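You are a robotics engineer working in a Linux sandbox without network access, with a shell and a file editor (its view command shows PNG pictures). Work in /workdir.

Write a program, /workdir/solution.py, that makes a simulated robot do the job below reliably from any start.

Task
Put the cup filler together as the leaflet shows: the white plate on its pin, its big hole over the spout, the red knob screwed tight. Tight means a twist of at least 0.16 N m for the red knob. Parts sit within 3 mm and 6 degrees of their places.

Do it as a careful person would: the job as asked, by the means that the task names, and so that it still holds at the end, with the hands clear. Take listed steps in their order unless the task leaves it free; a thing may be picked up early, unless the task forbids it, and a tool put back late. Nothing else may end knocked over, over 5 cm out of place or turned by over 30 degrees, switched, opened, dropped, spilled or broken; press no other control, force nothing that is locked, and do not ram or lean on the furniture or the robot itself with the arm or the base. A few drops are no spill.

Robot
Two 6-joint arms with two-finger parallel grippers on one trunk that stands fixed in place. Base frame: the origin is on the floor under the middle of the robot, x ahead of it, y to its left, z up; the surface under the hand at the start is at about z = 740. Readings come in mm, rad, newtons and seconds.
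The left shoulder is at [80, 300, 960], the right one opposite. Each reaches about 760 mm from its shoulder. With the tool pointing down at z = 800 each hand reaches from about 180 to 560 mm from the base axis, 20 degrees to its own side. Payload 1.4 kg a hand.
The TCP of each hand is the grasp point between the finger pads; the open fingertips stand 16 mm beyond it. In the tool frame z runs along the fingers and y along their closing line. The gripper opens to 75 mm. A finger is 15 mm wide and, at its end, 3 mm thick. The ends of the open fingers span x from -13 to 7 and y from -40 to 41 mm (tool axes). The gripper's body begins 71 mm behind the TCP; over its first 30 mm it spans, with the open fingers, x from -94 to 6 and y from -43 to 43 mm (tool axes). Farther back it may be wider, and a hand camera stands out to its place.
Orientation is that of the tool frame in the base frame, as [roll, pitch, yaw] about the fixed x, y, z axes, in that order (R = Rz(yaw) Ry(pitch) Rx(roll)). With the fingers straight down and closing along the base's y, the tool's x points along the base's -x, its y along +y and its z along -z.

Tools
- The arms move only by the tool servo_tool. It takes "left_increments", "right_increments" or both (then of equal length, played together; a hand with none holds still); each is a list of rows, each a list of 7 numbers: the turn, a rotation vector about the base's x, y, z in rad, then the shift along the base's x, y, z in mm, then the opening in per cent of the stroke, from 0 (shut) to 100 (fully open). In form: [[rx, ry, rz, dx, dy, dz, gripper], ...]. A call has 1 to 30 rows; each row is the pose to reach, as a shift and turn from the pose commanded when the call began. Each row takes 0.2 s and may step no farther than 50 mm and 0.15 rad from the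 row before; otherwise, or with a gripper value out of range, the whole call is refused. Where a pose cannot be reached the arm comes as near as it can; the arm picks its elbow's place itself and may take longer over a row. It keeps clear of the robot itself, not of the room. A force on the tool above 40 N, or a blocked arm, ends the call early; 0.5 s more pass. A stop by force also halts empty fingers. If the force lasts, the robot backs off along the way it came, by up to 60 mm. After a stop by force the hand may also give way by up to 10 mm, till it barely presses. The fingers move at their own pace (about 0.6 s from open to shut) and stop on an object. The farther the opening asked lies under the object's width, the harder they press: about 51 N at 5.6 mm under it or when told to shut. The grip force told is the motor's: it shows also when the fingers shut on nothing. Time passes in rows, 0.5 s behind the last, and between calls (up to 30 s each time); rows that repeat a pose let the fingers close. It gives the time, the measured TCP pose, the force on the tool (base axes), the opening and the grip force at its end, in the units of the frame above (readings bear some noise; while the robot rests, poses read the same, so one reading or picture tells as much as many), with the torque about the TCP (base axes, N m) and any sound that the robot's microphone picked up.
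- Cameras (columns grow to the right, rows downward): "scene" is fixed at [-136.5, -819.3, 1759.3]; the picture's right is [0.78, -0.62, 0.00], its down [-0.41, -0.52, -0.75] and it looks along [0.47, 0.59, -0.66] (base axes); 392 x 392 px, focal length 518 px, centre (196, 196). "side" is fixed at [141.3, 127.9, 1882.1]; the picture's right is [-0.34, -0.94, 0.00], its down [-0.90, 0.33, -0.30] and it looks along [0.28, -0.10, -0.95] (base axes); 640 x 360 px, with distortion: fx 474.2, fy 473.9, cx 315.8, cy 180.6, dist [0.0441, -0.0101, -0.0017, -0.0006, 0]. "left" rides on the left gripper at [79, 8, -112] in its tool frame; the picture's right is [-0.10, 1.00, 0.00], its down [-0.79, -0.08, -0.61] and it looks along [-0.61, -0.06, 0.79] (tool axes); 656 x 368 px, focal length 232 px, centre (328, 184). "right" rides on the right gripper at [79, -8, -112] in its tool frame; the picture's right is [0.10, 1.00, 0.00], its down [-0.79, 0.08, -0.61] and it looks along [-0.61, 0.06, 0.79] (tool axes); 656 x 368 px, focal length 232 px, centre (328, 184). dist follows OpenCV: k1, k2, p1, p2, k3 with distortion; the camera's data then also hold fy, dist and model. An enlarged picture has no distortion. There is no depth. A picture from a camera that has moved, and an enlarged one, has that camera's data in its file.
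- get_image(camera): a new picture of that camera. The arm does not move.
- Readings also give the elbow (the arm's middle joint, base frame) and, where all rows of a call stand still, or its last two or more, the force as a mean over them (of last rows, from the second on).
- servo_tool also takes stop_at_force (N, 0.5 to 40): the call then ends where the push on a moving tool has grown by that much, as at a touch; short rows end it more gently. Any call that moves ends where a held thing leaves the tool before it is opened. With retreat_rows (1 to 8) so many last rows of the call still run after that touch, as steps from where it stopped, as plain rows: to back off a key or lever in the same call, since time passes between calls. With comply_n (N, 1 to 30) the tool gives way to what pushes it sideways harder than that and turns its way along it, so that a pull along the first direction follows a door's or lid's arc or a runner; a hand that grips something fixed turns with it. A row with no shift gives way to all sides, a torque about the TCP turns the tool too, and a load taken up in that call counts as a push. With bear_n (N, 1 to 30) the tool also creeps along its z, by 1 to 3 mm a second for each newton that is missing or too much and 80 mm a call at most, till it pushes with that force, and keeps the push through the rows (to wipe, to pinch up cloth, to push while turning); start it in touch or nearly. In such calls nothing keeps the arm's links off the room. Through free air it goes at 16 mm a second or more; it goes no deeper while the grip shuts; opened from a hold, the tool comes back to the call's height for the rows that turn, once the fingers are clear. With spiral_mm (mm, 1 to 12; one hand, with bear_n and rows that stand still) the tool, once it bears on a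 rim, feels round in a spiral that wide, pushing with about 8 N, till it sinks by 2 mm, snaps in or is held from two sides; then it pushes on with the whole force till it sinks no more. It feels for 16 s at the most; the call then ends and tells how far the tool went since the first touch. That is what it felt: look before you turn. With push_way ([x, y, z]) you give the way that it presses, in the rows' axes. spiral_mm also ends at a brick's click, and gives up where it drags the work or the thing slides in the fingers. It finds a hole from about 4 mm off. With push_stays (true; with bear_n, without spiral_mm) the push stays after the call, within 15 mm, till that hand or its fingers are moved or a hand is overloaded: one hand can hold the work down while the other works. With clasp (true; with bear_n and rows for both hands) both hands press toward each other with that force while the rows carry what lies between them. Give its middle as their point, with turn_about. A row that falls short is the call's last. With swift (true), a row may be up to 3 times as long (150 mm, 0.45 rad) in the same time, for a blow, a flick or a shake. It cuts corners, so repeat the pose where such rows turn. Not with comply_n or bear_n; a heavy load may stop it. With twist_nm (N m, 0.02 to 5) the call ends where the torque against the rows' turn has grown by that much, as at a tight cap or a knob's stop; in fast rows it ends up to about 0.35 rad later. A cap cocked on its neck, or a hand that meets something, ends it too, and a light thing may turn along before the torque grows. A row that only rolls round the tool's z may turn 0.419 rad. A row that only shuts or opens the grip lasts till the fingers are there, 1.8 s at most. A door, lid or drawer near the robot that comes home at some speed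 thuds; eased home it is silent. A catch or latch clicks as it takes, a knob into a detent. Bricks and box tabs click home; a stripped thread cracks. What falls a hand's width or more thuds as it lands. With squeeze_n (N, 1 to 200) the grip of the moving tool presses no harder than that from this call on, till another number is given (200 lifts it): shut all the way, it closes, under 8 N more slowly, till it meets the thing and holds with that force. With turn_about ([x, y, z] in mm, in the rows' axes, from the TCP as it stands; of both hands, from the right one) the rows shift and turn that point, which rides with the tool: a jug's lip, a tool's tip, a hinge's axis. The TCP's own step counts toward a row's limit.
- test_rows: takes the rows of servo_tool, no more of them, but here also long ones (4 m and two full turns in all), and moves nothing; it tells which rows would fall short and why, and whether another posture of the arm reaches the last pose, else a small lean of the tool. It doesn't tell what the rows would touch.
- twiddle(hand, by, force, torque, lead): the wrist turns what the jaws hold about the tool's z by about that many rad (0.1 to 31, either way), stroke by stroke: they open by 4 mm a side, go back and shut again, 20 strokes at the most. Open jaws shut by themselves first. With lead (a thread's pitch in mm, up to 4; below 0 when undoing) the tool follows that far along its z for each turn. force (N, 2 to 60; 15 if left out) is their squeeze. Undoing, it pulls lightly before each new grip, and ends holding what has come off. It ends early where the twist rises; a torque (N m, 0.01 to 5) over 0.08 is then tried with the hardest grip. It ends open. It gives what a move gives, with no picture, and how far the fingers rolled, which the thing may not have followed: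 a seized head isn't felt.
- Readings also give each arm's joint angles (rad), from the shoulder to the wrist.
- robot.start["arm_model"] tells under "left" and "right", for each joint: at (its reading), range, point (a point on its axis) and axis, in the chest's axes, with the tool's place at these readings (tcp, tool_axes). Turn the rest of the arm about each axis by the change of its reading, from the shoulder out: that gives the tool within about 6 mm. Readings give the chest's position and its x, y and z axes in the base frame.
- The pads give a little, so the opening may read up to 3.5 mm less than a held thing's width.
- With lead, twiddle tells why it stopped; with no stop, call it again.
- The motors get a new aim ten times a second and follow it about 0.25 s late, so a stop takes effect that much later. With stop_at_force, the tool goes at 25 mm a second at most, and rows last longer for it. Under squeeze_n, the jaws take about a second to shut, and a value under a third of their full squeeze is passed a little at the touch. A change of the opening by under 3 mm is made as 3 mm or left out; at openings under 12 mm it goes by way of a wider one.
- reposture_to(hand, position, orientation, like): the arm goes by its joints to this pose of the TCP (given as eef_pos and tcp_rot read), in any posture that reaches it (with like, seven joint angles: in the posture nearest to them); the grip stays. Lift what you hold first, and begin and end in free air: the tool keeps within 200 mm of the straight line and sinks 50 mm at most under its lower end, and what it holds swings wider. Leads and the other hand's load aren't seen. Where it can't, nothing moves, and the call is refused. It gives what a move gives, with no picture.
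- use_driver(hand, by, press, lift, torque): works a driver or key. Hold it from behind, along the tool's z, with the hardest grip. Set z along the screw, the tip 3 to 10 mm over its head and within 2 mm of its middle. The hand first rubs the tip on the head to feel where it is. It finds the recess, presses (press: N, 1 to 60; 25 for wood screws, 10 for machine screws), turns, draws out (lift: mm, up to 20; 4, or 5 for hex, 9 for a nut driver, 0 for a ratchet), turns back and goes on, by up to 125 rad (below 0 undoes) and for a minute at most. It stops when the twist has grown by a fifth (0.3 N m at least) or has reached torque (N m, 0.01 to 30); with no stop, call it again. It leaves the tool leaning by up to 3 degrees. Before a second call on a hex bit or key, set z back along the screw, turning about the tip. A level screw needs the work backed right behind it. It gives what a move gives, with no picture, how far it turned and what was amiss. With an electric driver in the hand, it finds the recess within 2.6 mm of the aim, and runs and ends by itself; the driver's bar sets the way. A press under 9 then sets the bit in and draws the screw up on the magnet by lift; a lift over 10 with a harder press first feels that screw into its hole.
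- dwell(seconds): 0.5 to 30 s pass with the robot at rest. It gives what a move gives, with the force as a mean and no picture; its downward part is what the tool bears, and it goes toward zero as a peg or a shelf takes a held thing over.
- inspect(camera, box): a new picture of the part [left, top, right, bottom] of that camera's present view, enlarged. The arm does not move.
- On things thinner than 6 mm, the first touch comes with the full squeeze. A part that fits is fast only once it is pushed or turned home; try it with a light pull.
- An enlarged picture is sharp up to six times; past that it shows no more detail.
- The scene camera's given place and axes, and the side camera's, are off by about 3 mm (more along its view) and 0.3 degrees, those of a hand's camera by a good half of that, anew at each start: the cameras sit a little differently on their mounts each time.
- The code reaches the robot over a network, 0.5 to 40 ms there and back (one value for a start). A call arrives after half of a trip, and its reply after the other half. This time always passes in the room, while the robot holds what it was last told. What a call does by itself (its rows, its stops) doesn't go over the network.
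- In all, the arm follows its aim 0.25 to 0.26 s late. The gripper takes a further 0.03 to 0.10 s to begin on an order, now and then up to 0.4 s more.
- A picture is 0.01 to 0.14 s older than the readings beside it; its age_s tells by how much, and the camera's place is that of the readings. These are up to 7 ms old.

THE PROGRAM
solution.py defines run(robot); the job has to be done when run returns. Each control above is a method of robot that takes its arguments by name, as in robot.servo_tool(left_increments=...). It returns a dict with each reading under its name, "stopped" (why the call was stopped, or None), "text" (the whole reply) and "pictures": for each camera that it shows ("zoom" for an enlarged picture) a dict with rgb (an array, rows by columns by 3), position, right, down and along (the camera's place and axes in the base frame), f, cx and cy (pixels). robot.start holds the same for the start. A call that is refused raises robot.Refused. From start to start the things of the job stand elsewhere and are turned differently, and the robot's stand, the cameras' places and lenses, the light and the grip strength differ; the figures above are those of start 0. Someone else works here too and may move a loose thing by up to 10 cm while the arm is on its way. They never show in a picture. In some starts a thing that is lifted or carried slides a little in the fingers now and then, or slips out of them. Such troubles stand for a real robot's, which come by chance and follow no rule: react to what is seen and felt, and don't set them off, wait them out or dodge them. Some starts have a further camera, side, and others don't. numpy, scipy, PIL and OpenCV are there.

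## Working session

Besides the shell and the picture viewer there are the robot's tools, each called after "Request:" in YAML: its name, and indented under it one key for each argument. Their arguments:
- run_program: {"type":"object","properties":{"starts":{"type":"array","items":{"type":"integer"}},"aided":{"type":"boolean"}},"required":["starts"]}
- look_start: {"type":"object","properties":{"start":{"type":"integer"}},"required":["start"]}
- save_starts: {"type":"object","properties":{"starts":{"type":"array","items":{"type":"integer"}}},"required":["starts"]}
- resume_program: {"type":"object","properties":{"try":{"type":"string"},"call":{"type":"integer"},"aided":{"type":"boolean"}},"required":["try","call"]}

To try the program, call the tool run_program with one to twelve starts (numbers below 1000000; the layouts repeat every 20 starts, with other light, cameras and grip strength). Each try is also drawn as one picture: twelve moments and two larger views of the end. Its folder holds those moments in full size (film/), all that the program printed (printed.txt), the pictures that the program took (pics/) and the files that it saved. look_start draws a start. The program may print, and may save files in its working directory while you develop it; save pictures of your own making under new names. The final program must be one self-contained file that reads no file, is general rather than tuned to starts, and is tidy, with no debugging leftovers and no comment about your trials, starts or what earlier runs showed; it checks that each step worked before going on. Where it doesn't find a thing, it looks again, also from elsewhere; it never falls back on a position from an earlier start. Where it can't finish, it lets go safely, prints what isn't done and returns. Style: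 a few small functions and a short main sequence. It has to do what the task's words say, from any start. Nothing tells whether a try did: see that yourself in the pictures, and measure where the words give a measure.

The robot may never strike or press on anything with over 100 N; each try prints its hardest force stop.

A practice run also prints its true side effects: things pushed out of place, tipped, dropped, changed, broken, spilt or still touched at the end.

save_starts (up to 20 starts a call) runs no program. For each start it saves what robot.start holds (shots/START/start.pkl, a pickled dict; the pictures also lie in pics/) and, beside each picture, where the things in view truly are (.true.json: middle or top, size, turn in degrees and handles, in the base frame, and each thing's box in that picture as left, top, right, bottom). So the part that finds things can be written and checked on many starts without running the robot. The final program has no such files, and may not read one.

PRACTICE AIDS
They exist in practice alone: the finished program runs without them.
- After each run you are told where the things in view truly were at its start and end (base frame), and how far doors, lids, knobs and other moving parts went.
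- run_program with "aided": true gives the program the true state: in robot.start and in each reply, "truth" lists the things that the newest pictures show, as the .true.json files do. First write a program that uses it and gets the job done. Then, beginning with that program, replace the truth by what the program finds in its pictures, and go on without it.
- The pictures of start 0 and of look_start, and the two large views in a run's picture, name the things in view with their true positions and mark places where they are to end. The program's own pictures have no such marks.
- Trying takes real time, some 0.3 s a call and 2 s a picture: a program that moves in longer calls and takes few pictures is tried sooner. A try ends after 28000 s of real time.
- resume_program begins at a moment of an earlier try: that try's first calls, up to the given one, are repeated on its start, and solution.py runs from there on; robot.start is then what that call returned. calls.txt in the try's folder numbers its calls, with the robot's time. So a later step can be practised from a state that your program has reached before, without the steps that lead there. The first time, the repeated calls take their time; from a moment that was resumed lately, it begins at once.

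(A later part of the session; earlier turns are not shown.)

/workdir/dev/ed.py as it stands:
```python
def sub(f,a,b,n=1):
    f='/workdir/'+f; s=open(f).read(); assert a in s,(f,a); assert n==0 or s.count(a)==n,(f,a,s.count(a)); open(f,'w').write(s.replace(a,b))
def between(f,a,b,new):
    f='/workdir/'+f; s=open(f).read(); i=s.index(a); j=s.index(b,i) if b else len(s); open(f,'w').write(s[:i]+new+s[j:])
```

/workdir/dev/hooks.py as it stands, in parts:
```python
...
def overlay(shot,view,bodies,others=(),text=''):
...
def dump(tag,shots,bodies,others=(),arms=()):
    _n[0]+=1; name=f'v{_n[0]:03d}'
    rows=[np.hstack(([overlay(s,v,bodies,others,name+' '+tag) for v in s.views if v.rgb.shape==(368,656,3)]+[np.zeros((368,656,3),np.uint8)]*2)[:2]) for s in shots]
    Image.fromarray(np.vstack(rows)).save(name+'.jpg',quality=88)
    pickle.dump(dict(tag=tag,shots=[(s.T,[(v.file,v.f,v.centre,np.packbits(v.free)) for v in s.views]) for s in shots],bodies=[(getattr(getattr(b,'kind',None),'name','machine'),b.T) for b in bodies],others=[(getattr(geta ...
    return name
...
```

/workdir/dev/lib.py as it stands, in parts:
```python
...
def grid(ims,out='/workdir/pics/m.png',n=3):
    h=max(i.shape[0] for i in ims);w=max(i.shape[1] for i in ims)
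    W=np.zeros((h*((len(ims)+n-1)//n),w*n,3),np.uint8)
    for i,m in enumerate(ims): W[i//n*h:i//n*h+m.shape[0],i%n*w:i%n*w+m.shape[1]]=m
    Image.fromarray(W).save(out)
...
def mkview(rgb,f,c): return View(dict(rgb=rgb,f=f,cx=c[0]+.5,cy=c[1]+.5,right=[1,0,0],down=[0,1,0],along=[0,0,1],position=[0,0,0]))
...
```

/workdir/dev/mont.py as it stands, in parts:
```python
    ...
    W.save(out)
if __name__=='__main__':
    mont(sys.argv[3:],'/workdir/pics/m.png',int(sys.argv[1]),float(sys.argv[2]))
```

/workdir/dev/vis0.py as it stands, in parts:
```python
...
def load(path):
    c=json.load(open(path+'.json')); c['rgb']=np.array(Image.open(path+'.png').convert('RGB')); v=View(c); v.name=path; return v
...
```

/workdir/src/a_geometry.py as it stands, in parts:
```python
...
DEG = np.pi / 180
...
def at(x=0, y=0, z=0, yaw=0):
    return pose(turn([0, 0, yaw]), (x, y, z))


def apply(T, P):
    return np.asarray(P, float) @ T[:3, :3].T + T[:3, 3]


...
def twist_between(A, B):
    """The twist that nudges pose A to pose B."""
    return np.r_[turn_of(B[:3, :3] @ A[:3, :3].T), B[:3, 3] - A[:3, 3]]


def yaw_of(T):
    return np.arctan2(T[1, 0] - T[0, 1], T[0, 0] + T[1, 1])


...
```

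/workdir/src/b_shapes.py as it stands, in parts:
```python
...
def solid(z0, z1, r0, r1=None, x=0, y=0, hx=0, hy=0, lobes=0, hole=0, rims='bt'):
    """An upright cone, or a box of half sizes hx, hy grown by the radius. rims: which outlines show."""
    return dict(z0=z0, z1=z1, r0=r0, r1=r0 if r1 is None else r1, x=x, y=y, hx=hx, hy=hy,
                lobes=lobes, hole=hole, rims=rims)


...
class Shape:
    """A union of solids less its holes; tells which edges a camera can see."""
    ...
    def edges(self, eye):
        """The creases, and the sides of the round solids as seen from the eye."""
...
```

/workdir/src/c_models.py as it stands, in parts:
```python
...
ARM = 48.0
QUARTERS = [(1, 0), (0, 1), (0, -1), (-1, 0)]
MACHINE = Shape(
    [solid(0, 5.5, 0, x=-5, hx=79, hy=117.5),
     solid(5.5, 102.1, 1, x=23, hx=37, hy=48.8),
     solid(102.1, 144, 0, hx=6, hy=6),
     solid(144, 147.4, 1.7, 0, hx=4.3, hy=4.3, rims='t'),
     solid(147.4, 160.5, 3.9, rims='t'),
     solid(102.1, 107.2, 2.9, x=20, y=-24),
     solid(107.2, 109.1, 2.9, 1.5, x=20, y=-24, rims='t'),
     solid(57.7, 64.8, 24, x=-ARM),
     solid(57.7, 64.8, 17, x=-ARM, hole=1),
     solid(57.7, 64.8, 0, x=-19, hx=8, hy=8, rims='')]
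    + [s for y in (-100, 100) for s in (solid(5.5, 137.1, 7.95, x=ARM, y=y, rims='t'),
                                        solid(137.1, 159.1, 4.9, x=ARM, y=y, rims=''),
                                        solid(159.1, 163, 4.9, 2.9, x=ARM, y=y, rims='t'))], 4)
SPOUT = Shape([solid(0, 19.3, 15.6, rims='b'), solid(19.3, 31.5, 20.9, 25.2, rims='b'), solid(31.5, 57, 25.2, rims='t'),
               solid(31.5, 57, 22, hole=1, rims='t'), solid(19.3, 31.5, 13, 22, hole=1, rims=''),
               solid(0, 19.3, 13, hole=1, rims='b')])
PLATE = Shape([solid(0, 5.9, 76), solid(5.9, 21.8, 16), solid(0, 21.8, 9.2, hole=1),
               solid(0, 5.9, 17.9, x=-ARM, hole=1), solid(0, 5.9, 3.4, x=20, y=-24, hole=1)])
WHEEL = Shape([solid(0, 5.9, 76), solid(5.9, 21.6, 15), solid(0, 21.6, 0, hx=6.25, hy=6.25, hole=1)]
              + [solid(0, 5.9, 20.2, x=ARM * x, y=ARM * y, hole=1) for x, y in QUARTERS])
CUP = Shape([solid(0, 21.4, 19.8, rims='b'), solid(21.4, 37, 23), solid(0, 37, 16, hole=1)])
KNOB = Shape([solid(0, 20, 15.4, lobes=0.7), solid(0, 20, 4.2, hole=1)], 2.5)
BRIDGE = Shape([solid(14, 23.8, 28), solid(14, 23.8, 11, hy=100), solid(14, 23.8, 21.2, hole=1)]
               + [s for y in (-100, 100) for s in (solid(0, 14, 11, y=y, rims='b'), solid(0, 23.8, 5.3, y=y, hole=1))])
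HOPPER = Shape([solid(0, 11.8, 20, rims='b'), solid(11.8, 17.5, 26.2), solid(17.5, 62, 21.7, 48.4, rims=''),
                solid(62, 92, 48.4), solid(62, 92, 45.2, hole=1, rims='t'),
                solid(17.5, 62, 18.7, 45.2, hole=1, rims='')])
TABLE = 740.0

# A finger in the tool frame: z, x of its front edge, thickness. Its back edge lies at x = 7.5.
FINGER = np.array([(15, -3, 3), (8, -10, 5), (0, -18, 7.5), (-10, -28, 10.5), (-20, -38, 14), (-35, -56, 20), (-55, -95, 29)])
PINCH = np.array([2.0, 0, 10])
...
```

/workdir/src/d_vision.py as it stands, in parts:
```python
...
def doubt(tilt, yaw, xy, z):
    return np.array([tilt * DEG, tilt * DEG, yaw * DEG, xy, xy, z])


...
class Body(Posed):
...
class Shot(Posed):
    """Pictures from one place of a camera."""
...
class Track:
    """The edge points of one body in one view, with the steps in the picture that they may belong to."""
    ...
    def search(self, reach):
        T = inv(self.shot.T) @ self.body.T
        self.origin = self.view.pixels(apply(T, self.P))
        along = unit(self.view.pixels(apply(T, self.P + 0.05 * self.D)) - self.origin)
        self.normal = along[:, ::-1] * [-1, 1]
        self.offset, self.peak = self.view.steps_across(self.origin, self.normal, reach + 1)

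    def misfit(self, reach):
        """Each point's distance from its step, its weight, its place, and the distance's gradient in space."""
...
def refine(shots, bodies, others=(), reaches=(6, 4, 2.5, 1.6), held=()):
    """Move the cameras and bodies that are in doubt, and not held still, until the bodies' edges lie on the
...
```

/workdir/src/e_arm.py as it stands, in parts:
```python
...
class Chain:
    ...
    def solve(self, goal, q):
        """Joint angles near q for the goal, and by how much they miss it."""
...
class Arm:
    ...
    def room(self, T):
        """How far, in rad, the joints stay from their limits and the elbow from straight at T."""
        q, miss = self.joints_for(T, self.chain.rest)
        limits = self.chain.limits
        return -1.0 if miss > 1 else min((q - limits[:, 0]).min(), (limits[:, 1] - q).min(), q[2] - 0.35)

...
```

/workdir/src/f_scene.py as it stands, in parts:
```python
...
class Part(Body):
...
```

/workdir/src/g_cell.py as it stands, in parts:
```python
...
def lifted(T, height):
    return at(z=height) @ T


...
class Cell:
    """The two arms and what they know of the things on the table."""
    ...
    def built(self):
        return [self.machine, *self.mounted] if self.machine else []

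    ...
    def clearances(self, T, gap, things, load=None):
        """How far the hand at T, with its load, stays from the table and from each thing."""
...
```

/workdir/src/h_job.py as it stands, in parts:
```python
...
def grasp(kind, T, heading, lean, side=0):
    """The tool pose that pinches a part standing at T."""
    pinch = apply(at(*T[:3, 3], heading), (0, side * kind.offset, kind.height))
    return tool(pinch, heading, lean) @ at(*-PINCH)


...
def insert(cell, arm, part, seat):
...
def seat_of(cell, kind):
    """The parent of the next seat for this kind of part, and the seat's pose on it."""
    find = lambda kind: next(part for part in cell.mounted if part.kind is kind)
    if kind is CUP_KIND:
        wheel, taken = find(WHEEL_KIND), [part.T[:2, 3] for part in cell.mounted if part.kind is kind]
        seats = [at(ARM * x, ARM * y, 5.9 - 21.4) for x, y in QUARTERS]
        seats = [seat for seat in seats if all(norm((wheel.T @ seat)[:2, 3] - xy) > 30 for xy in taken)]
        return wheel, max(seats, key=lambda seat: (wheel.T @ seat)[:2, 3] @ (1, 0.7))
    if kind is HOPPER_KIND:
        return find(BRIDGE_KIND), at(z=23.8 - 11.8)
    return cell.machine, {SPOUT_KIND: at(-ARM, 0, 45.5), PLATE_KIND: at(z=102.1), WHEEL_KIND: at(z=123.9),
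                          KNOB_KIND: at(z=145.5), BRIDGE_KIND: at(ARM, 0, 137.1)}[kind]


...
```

```bash
cd /workdir; cat > dev/frames.py <<'E'
from lib import *
import functools
@functools.cache
def picfiles(run):
    calls=[int(l.split()[0]) for l in open(f'/workdir/runs/{run}/calls.txt') if l.split()[-1] in('get_image','inspect')]
    files=sorted((f for f in glob.glob(f'/workdir/runs/{run}/pics/*.png') if '/000_' not in f),key=lambda f:int(f.split('/')[-1].split('_')[0]))
    assert len(calls)==len(files),(len(calls),len(files))
    return dict(zip(calls,files))
def load_frame(run,n):
    d=pickle.load(open(f'/workdir/runs/{run}/v{n:03d}.pkl','rb')); shots=[]
    for T,vs in d['shots']:
        views=[]
        for k,((hand,call),f,c,free) in enumerate(vs):
            rgb=np.array(Image.open(picfiles(run)[call]).convert('RGB'))
            v=mkview(rgb,f,c); v.free=np.unpackbits(free)[:rgb.shape[0]*rgb.shape[1]].reshape(rgb.shape[:2])>0; views.append(v)
        shots.append(Shot(views,T))
    return d,shots
E
cd dev; python3 -c "
from frames import *
ims=[]
for run,n in (('009_start2',39),('009_start3',39),('009_start2',6)):
    d,sh=load_frame(run,n); print(d['tag'],[b[0] for b in d['bodies']])
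    ims+=[s.views[1].rgb[::-1,::-1] for s in sh]
grid(ims,n=2)
"
```

```text
watch ['machine', 'spout', 'plate', 'wheel', 'cup']
relook ['cup']
watch ['machine', 'spout']
```

View /workdir/pics/m.png

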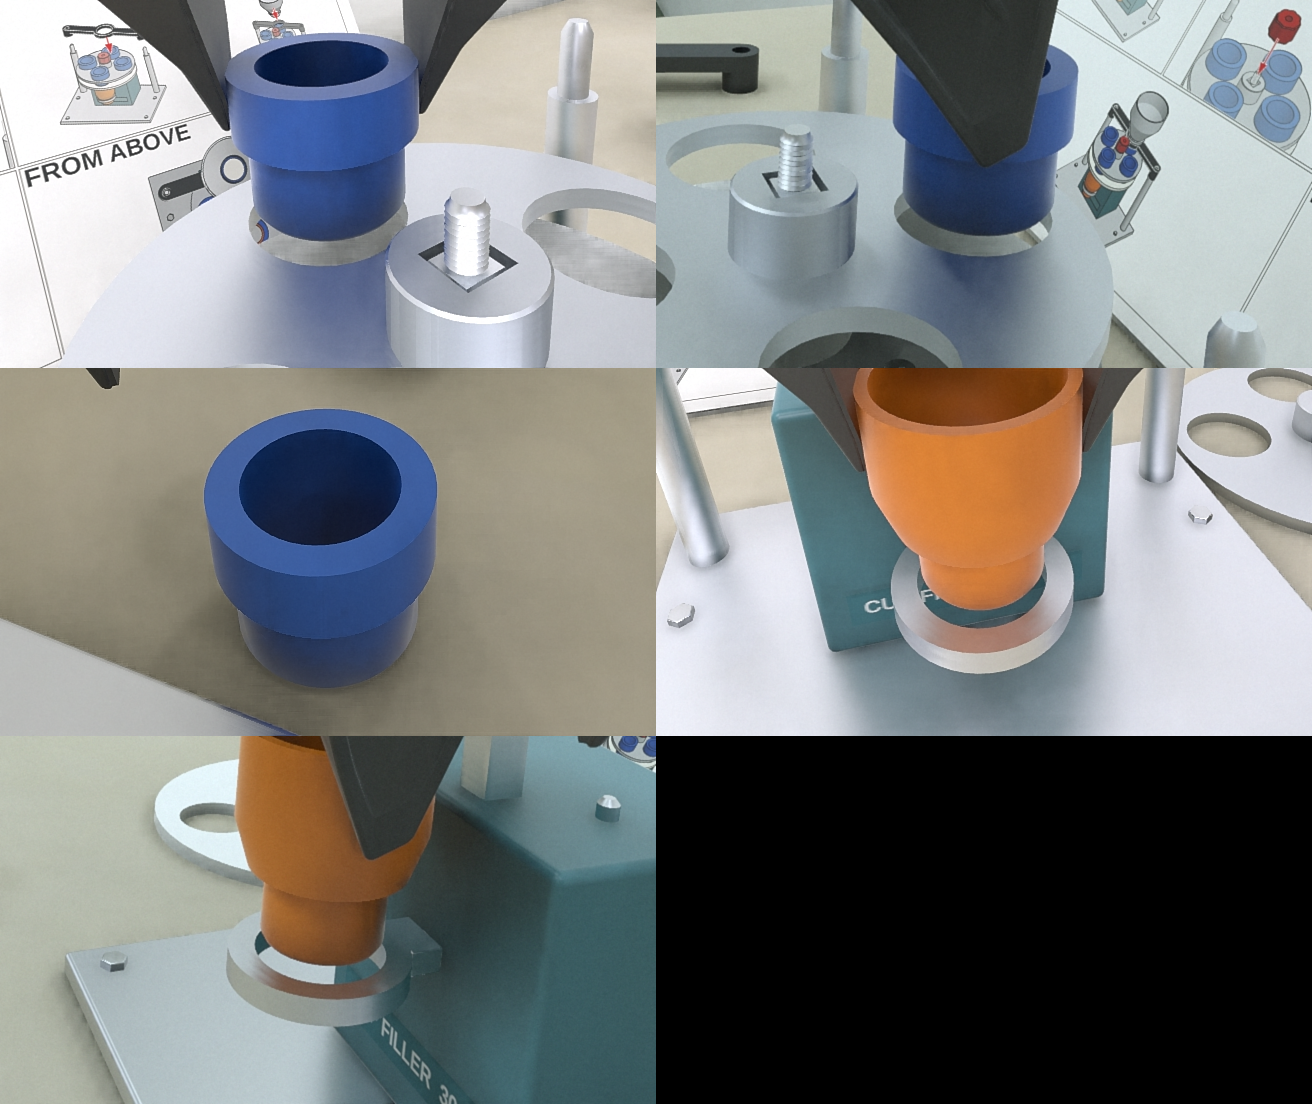

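```bash
cd /workdir; cat > dev/models1.py <<'E'
from frames import *
def O(p): return type('o',(),p)
B={};P={}
def part(**p):
    def f(b): B[b.__name__]=lambda p:b(O(p)); P[b.__name__]=p; return b
    return f
@part(pz=8,px=-5,phx=79,phy=117.5,bz=105,bx=23,bhx=37,bhy=48.8,sq=6,sz=146.5,sz2=149.9,sq2=4.3,str=3.9,stz=161,stz2=162.2,str2=2.9,pinr=2.9,pinz=109.7,pinz2=111.6,pinr2=1.5,pinx=20,piny=-24,rz0=60.2,rz1=67.3,rr=24,ri=17,qr=7.95,qz=139.4,tr=4.9,tz=161.6,tz2=165.5,tr2=2.9,qx=48,qy=100)
def machine(g): return Shape(
    [solid(0, g.pz, 0, x=g.px, hx=g.phx, hy=g.phy),
     solid(g.pz, g.bz, 1, x=g.bx, hx=g.bhx, hy=g.bhy),
     solid(g.bz, g.sz, 0, hx=g.sq, hy=g.sq),
     solid(g.sz, g.sz2, g.sq-g.sq2, 0, hx=g.sq2, hy=g.sq2, rims='t'),
     solid(g.sz2, g.stz, g.str, rims=''),
     solid(g.stz, g.stz2, g.str, g.str2, rims='t'),
     solid(g.bz, g.pinz, g.pinr, x=g.pinx, y=g.piny),
     solid(g.pinz, g.pinz2, g.pinr, g.pinr2, x=g.pinx, y=g.piny, rims='t'),
     solid(g.rz0, g.rz1, g.rr, x=-ARM),
     solid(g.rz0, g.rz1, g.ri, x=-ARM, hole=1),
     solid(g.rz0, g.rz1, 0, x=-19, hx=8, hy=8, rims='')]
    + [s for y in (-g.qy, g.qy) for s in (solid(g.pz, g.qz, g.qr, x=g.qx, y=y, rims='t'),
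                                        solid(g.qz, g.tz, g.tr, x=g.qx, y=y, rims=''),
                                        solid(g.tz, g.tz2, g.tr, g.tr2, x=g.qx, y=y, rims='t'))], 4)
@part(c=2.2,rn=15.6,zn=21,rs=20.9,zc=32.5,r=25.2,h=57,ri=22)
def spout(g): return Shape([solid(0,g.c,g.rn-2,g.rn,rims=''),solid(g.c, g.zn, g.rn, rims='b'), solid(g.zn, g.zc, g.rs, g.r, rims='b'), solid(g.zc, g.h, g.r, rims='t'),
               solid(g.zc, g.h, g.ri, hole=1, rims='t'), solid(g.zn, g.zc, 13, g.ri, hole=1, rims=''), solid(0, g.zn, 13, hole=1, rims='b')])
@part(t=6,r=76,h=22,rh=16,ri=9.2,br=17.9,pr=3.4,px=20,py=-24)
def plate(g): return Shape([solid(0, g.t, g.r), solid(g.t, g.h, g.rh), solid(0, g.h, g.ri, hole=1),
               solid(0, g.t, g.br, x=-ARM, hole=1), solid(0, g.t, g.pr, x=g.px, y=g.py, hole=1)])
@part(t=6,r=76,h=22,rh=15,c=21.2,rc=14.3,sq=6.25,br=20.2,arm=48)
def wheel(g): return Shape([solid(0, g.t, g.r), solid(g.t, g.c, g.rh,rims='b'),solid(g.c,g.h,g.rh,g.rc,rims='t'), solid(0, g.h, 0, hx=g.sq, hy=g.sq, hole=1)]
              + [solid(0, g.t, g.br, x=g.arm * x, y=g.arm * y, hole=1) for x, y in QUARTERS])
@part(c=2.5,rn=19.6,zn=21.6,r=23,h=37,ri=16)
def cup(g): return Shape([solid(0,g.c,g.rn-2,g.rn,rims=''),solid(g.c, g.zn, g.rn, rims='b'), solid(g.zn, g.h, g.r), solid(0, g.h, g.ri, hole=1,rims='t')])
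@part(z0=14,h=24,r=28,w=11,y=100,ri=21.2,rh=5.3)
def bridge(g): return Shape([solid(g.z0,g.h, g.r), solid(g.z0,g.h, g.w, hy=g.y), solid(g.z0,g.h,g.ri, hole=1)]
               + [s for y in (-g.y,g.y) for s in (solid(0, g.z0,g.w, y=y, rims='b'), solid(0, g.h,g.rh, y=y, hole=1))])
@part(c=2,rn=20,zn=11.8,rf=26.2,zf=17.5,rc=21.7,zc=62,r=48.4,h=92,ri=45.2)
def hopper(g): return Shape([solid(0,g.c,g.rn-2,g.rn,rims=''),solid(g.c, g.zn, g.rn, rims='b'), solid(g.zn, g.zf, g.rf), solid(g.zf, g.zc, g.rc, g.r, rims=''),
                solid(g.zc, g.h, g.r), solid(g.zc, g.h, g.ri, hole=1, rims='t'), solid(g.zf, g.zc, g.rc-3, g.ri, hole=1, rims='')])
@part(r=15.4,lob=.7,h=20,ri=4.2)
def knob(g): return Shape([solid(0, g.h, g.r, lobes=g.lob), solid(0, g.h, g.ri, hole=1)], 2.5)
E
cat > dev/recal.py <<'E'
from models1 import *
import os
SEAT=dict(spout=45.5,plate=105,wheel=127,cup=111.6,bridge=139.4)
def gather(runs,step=1,tags=('watch',)):
    F=[]
    for run in runs:
        for f in sorted(glob.glob(f'/workdir/runs/{run}/v*.pkl'))[::step]:
            if pickle.load(open(f,'rb'))['tag'] not in tags: continue
            d,shots=load_frame(run,int(f[-7:-4])); F.append((f,d,shots))
    return F
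def calibrate(F,keys,sched,lift=0):
    frames=[]
    for f,d,shots in F:
        bodies=[]
        for i,(n,T) in enumerate(d['bodies']):
            b=Body(None or MACHINE,T); b.name=n
            if n!='machine': b.T=at(z=lift)@T
            last=i==len(d['bodies'])-1
            if n!='machine':
                b.doubt=doubt(3,3,3,3) if last else doubt(.1,2,.6,.15 if n!='spout' else .4)
                if n in('cup','spout','hopper'): b.doubt[2]=1e-4
                b.anchor=b.T if last else at(*T[:2,3],740+SEAT[n],yaw_of(T))
            bodies.append(b)
        for s in shots: s.T=at(z=lift)@s.T; s.doubt=doubt(3,3,10,10); s.anchor=s.T
        frames.append((f,shots,bodies))
    P0={n:dict(p) for n,p in P.items()}
    for it,reach in enumerate(sched):
        S={n:B[n](P[n]) for n in B}; dS=[B[n]({**P[n],k:P[n][k]+1e-3}) for n,k in keys]
        K=len(keys); HH=np.zeros((K,K)); gg=np.zeros(K); stat={}
        for f,shots,bodies in frames:
            for b in bodies: b.shape=S[b.name]; b.lever=at(z=b.shape.height/2)
            refine(shots,bodies,(),(6,4,2.5) if it==0 else (reach,))
            if min(s.match for s in shots)<.42: continue
            free=[t for t in shots+bodies if t.doubt is not None]; slot={t:slice(K+6*i,K+6*i+6) for i,t in enumerate(free)}
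            N=K+6*len(free); H=np.zeros((N,N)); g=np.zeros(N)
            for t,k in slot.items():
                H[k,k]+=np.diag(t.doubt**-2.); g[k]+=twist_between(t.T@t.lever,t.anchor@t.lever)/t.doubt**2
            for s in shots:
                for b in bodies:
                    eye=apply(inv(b.T),s.T[:3,3]); E0=b.shape.edges(eye)[0]; dE={}
                    for j,(n,k) in enumerate(keys):
                        if n==b.name:
                            E=dS[j].edges(eye)[0]
                            if E.shape==E0.shape: dE[j]=np.clip((E-E0)/1e-3,-3,3)@b.T[:3,:3].T
                    idx={tuple(p):i for i,p in enumerate(E0)}
                    for v in s.views:
                        t=Track(b,s,v,bodies)
                        if not len(t.P): continue
                        ii=[idx[tuple(p)] for p in t.P]
                        r=reach*(1.5 if v is not s.views[0] else 1)
                        t.search(r); gap,w,X,slope=t.misfit(r); stat.setdefault(b.name,[]).append(t.misfit(1.6)[1]); w=w/(.6*r)**2
                        J=np.zeros((len(gap),N))
                        for j,e in dE.items(): J[:,j]=(e[ii]*slope).sum(1)
                        for u,sg in((b,1),(s,-1)):
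                            if u in slot: J[:,slot[u]]+=sg*np.c_[np.cross(X-u.pivot,slope),slope]
                        H+=J.T@(J*w[:,None]); g+=J.T@(w*gap)
            A=H[:K,K:]@inv(H[K:,K:]); HH+=H[:K,:K]-A@H[K:,:K]; gg+=g[:K]-A@g[K:]
        for j,(n,k) in enumerate(keys): HH[j,j]+=5; gg[j]+=5*(P0[n][k]-P[n][k])
        d=np.linalg.solve(HH,gg)
        for j,(n,k) in enumerate(keys): P[n][k]+=1.3*d[j]
        print(reach,{n:round(float(np.concatenate(w).mean()),3) for n,w in stat.items()},flush=True)
    sd=np.sqrt(np.diag(inv(HH)))
    for n in B:
        l=' '.join(f'{k}={P[n][k]:.2f}'+(f'~{sd[j]:.1f}' if sd[j]>.1 else '') for j,(m,k) in enumerate(keys) if m==n)
        if l: print(n,l)
    return frames
if __name__=='__main__':
    F=gather(['009_start2','009_start3'],2)
    fixed={('machine','bz'),('wheel','arm'),('cup','h'),('spout','h'),('bridge','h'),('machine','qy'),('plate','r')}
    keys=[(n,k) for n in B if n not in('hopper','knob') for k in P[n] if (n,k) not in fixed]
    frames=calibrate(F,keys,(3,3,2.5,2,2,1.6,1.6,1.3),2.7)
    pickle.dump(P,open('P1.pkl','wb'))
    ims=[overlay(s,s.views[1],b)[::-1,::-1] for f,sh,b in frames[1::11] for s in sh]
    grid(ims,n=2)
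E
cd dev; time python3 recal.py
```

```text
3 {'machine': 0.677, 'spout': 0.709, 'plate': 0.827, 'wheel': 0.793, 'cup': 0.735, 'bridge': 0.908}
3 {'machine': 0.694, 'spout': 0.772, 'plate': 0.833, 'wheel': 0.794, 'cup': 0.833, 'bridge': 0.935}
2.5 {'machine': 0.692, 'spout': 0.781, 'plate': 0.829, 'wheel': 0.786, 'cup': 0.829, 'bridge': 0.936}
2 {'machine': 0.697, 'spout': 0.786, 'plate': 0.83, 'wheel': 0.788, 'cup': 0.831, 'bridge': 0.937}
2 {'machine': 0.699, 'spout': 0.788, 'plate': 0.83, 'wheel': 0.789, 'cup': 0.832, 'bridge': 0.937}
1.6 {'machine': 0.7, 'spout': 0.788, 'plate': 0.83, 'wheel': 0.789, 'cup': 0.832, 'bridge': 0.937}
1.6 {'machine': 0.699, 'spout': 0.791, 'plate': 0.831, 'wheel': 0.79, 'cup': 0.833, 'bridge': 0.937}
1.3 {'machine': 0.699, 'spout': 0.787, 'plate': 0.83, 'wheel': 0.79, 'cup': 0.833, 'bridge': 0.936}
machine pz=6.89 px=-4.76 phx=79.40 phy=117.49 bx=22.80 bhx=36.72 bhy=48.77 sq=6.03 sz=145.62 sz2=148.82 sq2=3.92 str=3.92 stz=161.00~0.4 stz2=161.76 str2=2.95 pinr=2.93 pinz=109.08 pinz2=110.72 pinr2=1.51 pinx=20.00 piny=-24.01 rz0=59.07 rz1=66.19 rr=23.96 ri=17.12 qr=7.95 qz=138.92 tr=4.97 tz=161.03~0.1 tz2=164.91 tr2=2.95 qx=47.96
spout c=1.52 rn=15.94 zn=20.29 rs=21.13 zc=31.90~0.1 r=24.94 ri=21.80
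plate t=6.13 h=21.97 rh=16.00 ri=9.34 br=17.88 pr=3.46 px=19.94 py=-24.08
wheel t=6.01 r=76.05 h=21.89 rh=14.98 c=21.20~0.4 rc=14.39 sq=6.33 br=20.23
cup c=1.64 rn=19.17 zn=21.02 r=22.71 ri=15.77
bridge z0=14.15 r=27.92 w=10.95 y=99.92 ri=21.14 rh=5.55
real	2m11.731s
user	3m45.752s
sys	0m0.671s
```

```bash
cd /workdir; cat > /tmp/e.py <<'E'
import sys; sys.path.insert(0,'/workdir/dev')
from ed import *
between('src/c_models.py','MACHINE = Shape(','TABLE = 740.0','''MACHINE = Shape(
    [solid(0, 6.9, 0, x=-4.8, hx=79.4, hy=117.5),
     solid(6.9, 105, 1, x=22.8, hx=36.7, hy=48.8),
     solid(105, 145.6, 0, hx=6, hy=6),
     solid(145.6, 148.8, 2, 0, hx=4, hy=4, rims='t'),
     solid(148.8, 160.8, 3.9, rims=''),
     solid(160.8, 161.8, 3.9, 2.95, rims='t'),
     solid(105, 109.1, 2.95, x=20, y=-24),
     solid(109.1, 110.7, 2.95, 1.5, x=20, y=-24, rims='t'),
     solid(59.1, 66.2, 24, x=-ARM),
     solid(59.1, 66.2, 17.1, x=-ARM, hole=1),
     solid(59.1, 66.2, 0, x=-19, hx=8, hy=8, rims='')]
    + [s for y in (-100, 100) for s in (solid(6.9, 138.9, 7.95, x=ARM, y=y, rims='t'),
                                        solid(138.9, 161, 5, x=ARM, y=y, rims=''),
                                        solid(161, 164.9, 5, 3, x=ARM, y=y, rims='t'))], 4)
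SPOUT = Shape([solid(0, 1.5, 14.4, 15.9, rims=''), solid(1.5, 20.3, 15.9, rims='b'), solid(20.3, 31.9, 21.1, 25, rims='b'),
               solid(31.9, 57, 25, rims='t'), solid(31.9, 57, 21.8, hole=1, rims='t'),
               solid(20.3, 31.9, 13, 21.8, hole=1, rims=''), solid(0, 20.3, 13, hole=1, rims='b')])
PLATE = Shape([solid(0, 6, 76), solid(6, 22, 16), solid(0, 22, 9.3, hole=1),
               solid(0, 6, 17.9, x=-ARM, hole=1), solid(0, 6, 3.5, x=20, y=-24, hole=1)])
WHEEL = Shape([solid(0, 6, 76), solid(6, 21.2, 15, rims='b'), solid(21.2, 21.9, 15, 14.4, rims='t'),
               solid(0, 21.9, 0, hx=6.3, hy=6.3, hole=1)]
              + [solid(0, 6, 20.2, x=ARM * x, y=ARM * y, hole=1) for x, y in QUARTERS])
CUP = Shape([solid(0, 1.6, 17.6, 19.2, rims=''), solid(1.6, 21, 19.2, rims='b'), solid(21, 37, 22.7),
             solid(0, 37, 15.8, hole=1)])
KNOB = Shape([solid(0, 20, 15.4, lobes=0.7), solid(0, 20, 4.2, hole=1)], 2.5)
BRIDGE = Shape([solid(14.1, 24, 28), solid(14.1, 24, 11, hy=100), solid(14.1, 24, 21.1, hole=1)]
               + [s for y in (-100, 100) for s in (solid(0, 14.1, 11, y=y, rims='b'), solid(0, 24, 5.5, y=y, hole=1))])
HOPPER = Shape([solid(0, 1.5, 18.5, 20, rims=''), solid(1.5, 12, 20, rims='b'), solid(12, 17.5, 26.2),
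                solid(17.5, 62, 21.7, 48.4, rims=''), solid(62, 92, 48.4), solid(62, 92, 45.2, hole=1, rims='t'),
                solid(17.5, 62, 18.7, 45.2, hole=1, rims='')])
''')
sub('src/h_job.py','5.9 - 21.4','6 - 21'); sub('src/h_job.py','23.8 - 11.8','24 - 12')
sub('src/h_job.py','''45.5), PLATE_KIND: at(z=102.1), WHEEL_KIND: at(z=123.9),
                          KNOB_KIND: at(z=145.5), BRIDGE_KIND: at(ARM, 0, 137.1)}''','''45.9), PLATE_KIND: at(z=105), WHEEL_KIND: at(z=127),
                          KNOB_KIND: at(z=148.9), BRIDGE_KIND: at(ARM, 0, 138.9)}''')
E
python3 /tmp/e.py; sed -i 's/\[a-f\]_/[a-z]_/' dev/lib.py; cd dev; cat > t12.py <<'E'
from lib import *
class R: start=pickle.load(open('/workdir/shots/0/start.pkl','rb'))
c=Cell(R); c.machine=Body(MACHINE,at(540,41,740))
for k in (SPOUT_KIND,PLATE_KIND,WHEEL_KIND)+(CUP_KIND,)*4:
    par,s=seat_of(c,k); c.mounted.append(Part(k,par.T@s))
K=at(540,41,740+149)
print('heading',np.arange(-135,106,15))
for arm in c.arms:
  for lean in (20,25,30,35,40,45,50,60):
    print(arm.hand[0],lean,' '.join('%5.2f/%2d'%(arm.room(T),c.clearances(T,40,c.built()).min()) if arm.room(T)>0 else '    -   ' for h in np.arange(-135,106,15) for T in [grasp(KNOB_KIND,K,h*DEG,lean*DEG)]))
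H=Part(HOPPER_KIND,at(614,-349,740)); arm=c.arms[1]; S=at(588,41,740+151)
for lean in (15,25,35,45,55,65):
  for side in(1,-1):
    T=grasp(HOPPER_KIND,H.T,0,lean*DEG,side)
    print(lean,side,c.clearances(T,13.2,[H]),c.clearances(T,20,[H]),round(arm.room(T),2),[round(arm.room(grasp(HOPPER_KIND,lifted(S,30),h*DEG,lean*DEG,side)),2).__float__() for h in(0,15,30,45)])
E
python3 t12.py
```

```text
heading [-135 -120 -105  -90  -75  -60  -45  -30  -15    0   15   30   45   60   75   90  105]
l 20     -        -        -        -        -        -        -        -        -        -        -        -        -        -        -        -        -   
l 25     -        -        -        -        -     0.27/ 3  0.39/ 3  0.43/ 3  0.41/ 2  0.31/ 2  0.02/ 2     -        -        -        -        -        -   
l 30     -        -        -        -     0.34/ 1  0.55/ 3  0.66/ 3  0.69/ 3  0.67/ 1  0.58/ 1  0.40/ 1     -        -        -        -        -        -   
l 35     -        -        -     0.12/ 1  0.55/ 1  0.75/ 3  0.85/ 3  0.89/ 3  0.87/ 1  0.78/ 1  0.60/ 1  0.27/ 3     -        -        -        -        -   
l 40     -        -        -     0.34/ 1  0.71/ 1  0.91/ 3  1.02/ 3  1.06/ 3  1.03/ 1  0.94/ 1  0.76/ 1  0.45/ 3     -        -        -        -        -   
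l 45     -        -        -     0.48/ 1  0.84/ 2  1.05/ 3  1.16/ 3  1.20/ 3  1.18/ 2  1.08/ 1  0.90/ 2  0.58/ 3     -        -        -        -        -   
l 50     -        -        -     0.58/ 1  0.85/ 2  1.04/ 3  1.26/ 3  1.33/ 3  1.31/ 2  1.08/ 1  0.89/ 2  0.69/ 3     -        -        -        -        -   
l 60     -        -        -     0.55/ 1  0.71/ 1  0.94/ 3  1.20/ 3  1.15/ 3  1.18/ 1  0.99/ 1  0.75/ 1  0.57/ 3     -        -        -        -        -   
r 20     -        -        -        -        -        -        -        -        -        -        -        -        -        -        -        -        -   
r 25     -        -        -        -        -        -        -        -        -        -        -        -        -        -        -        -        -   
r 30     -        -        -        -        -        -        -        -        -        -        -        -        -        -        -        -        -   
r 35     -        -        -        -        -        -        -        -        -     0.08/ 1  0.39/ 1  0.48/ 3  0.47/ 3  0.34/ 3     -        -        -   
r 40     -        -        -        -        -        -        -        -        -     0.45/ 1  0.65/ 1  0.72/ 3  0.71/ 3  0.61/ 3  0.36/ 1     -        -   
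r 45     -        -        -        -        -        -        -        -     0.27/ 2  0.66/ 1  0.84/ 2  0.91/ 3  0.90/ 3  0.80/ 3  0.59/ 2     -        -   
r 50     -        -        -        -        -        -        -        -     0.49/ 2  0.83/ 1  1.00/ 2  1.07/ 3  1.06/ 3  0.96/ 3  0.76/ 2  0.32/ 1     -   
r 60     -        -        -        -        -        -        -        -     0.67/ 1  0.89/ 1  1.15/ 1  1.32/ 3  1.31/ 3  1.07/ 3  0.82/ 1  0.62/ 1     -   
15 1 [82.65 -0.31] [82.4  -0.48] -1.0 [-1.0, -1.0, -1.0, -1.0]
15 -1 [82.65 -0.31] [82.4  -0.48] -1.0 [-1.0, -1.0, -1.0, -1.0]
25 1 [82.05 -0.09] [81.8  -0.26] 0.61 [-1.0, -1.0, -1.0, -1.0]
25 -1 [82.05 -0.09] [81.8  -0.26] 0.51 [-1.0, -1.0, -1.0, -1.0]
35 1 [81.66 -0.3 ] [81.4  -0.45] 1.0 [-1.0, -1.0, -1.0, -1.0]
35 -1 [81.66 -0.3 ] [81.4  -0.45] 0.93 [-1.0, -1.0, -1.0, -1.0]
45 1 [81.48 -0.82] [81.23 -0.96] 1.28 [-1.0, -1.0, -1.0, -1.0]
45 -1 [81.48 -0.82] [81.23 -0.96] 1.22 [-1.0, -1.0, -1.0, -1.0]
55 1 [61.97 -0.6 ] [61.97 -0.58] 1.21 [-1.0, 0.11, 0.52, 0.64]
55 -1 [61.97 -0.6 ] [61.97 -0.58] 1.25 [0.56, 0.64, 0.58, 0.34]
65 1 [36.07 -2.67] [36.07 -1.79] 0.86 [0.23, 0.71, 0.91, 0.99]
65 -1 [36.07 -2.67] [36.07 -1.79] 0.9 [0.92, 0.99, 0.95, 0.8]
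```

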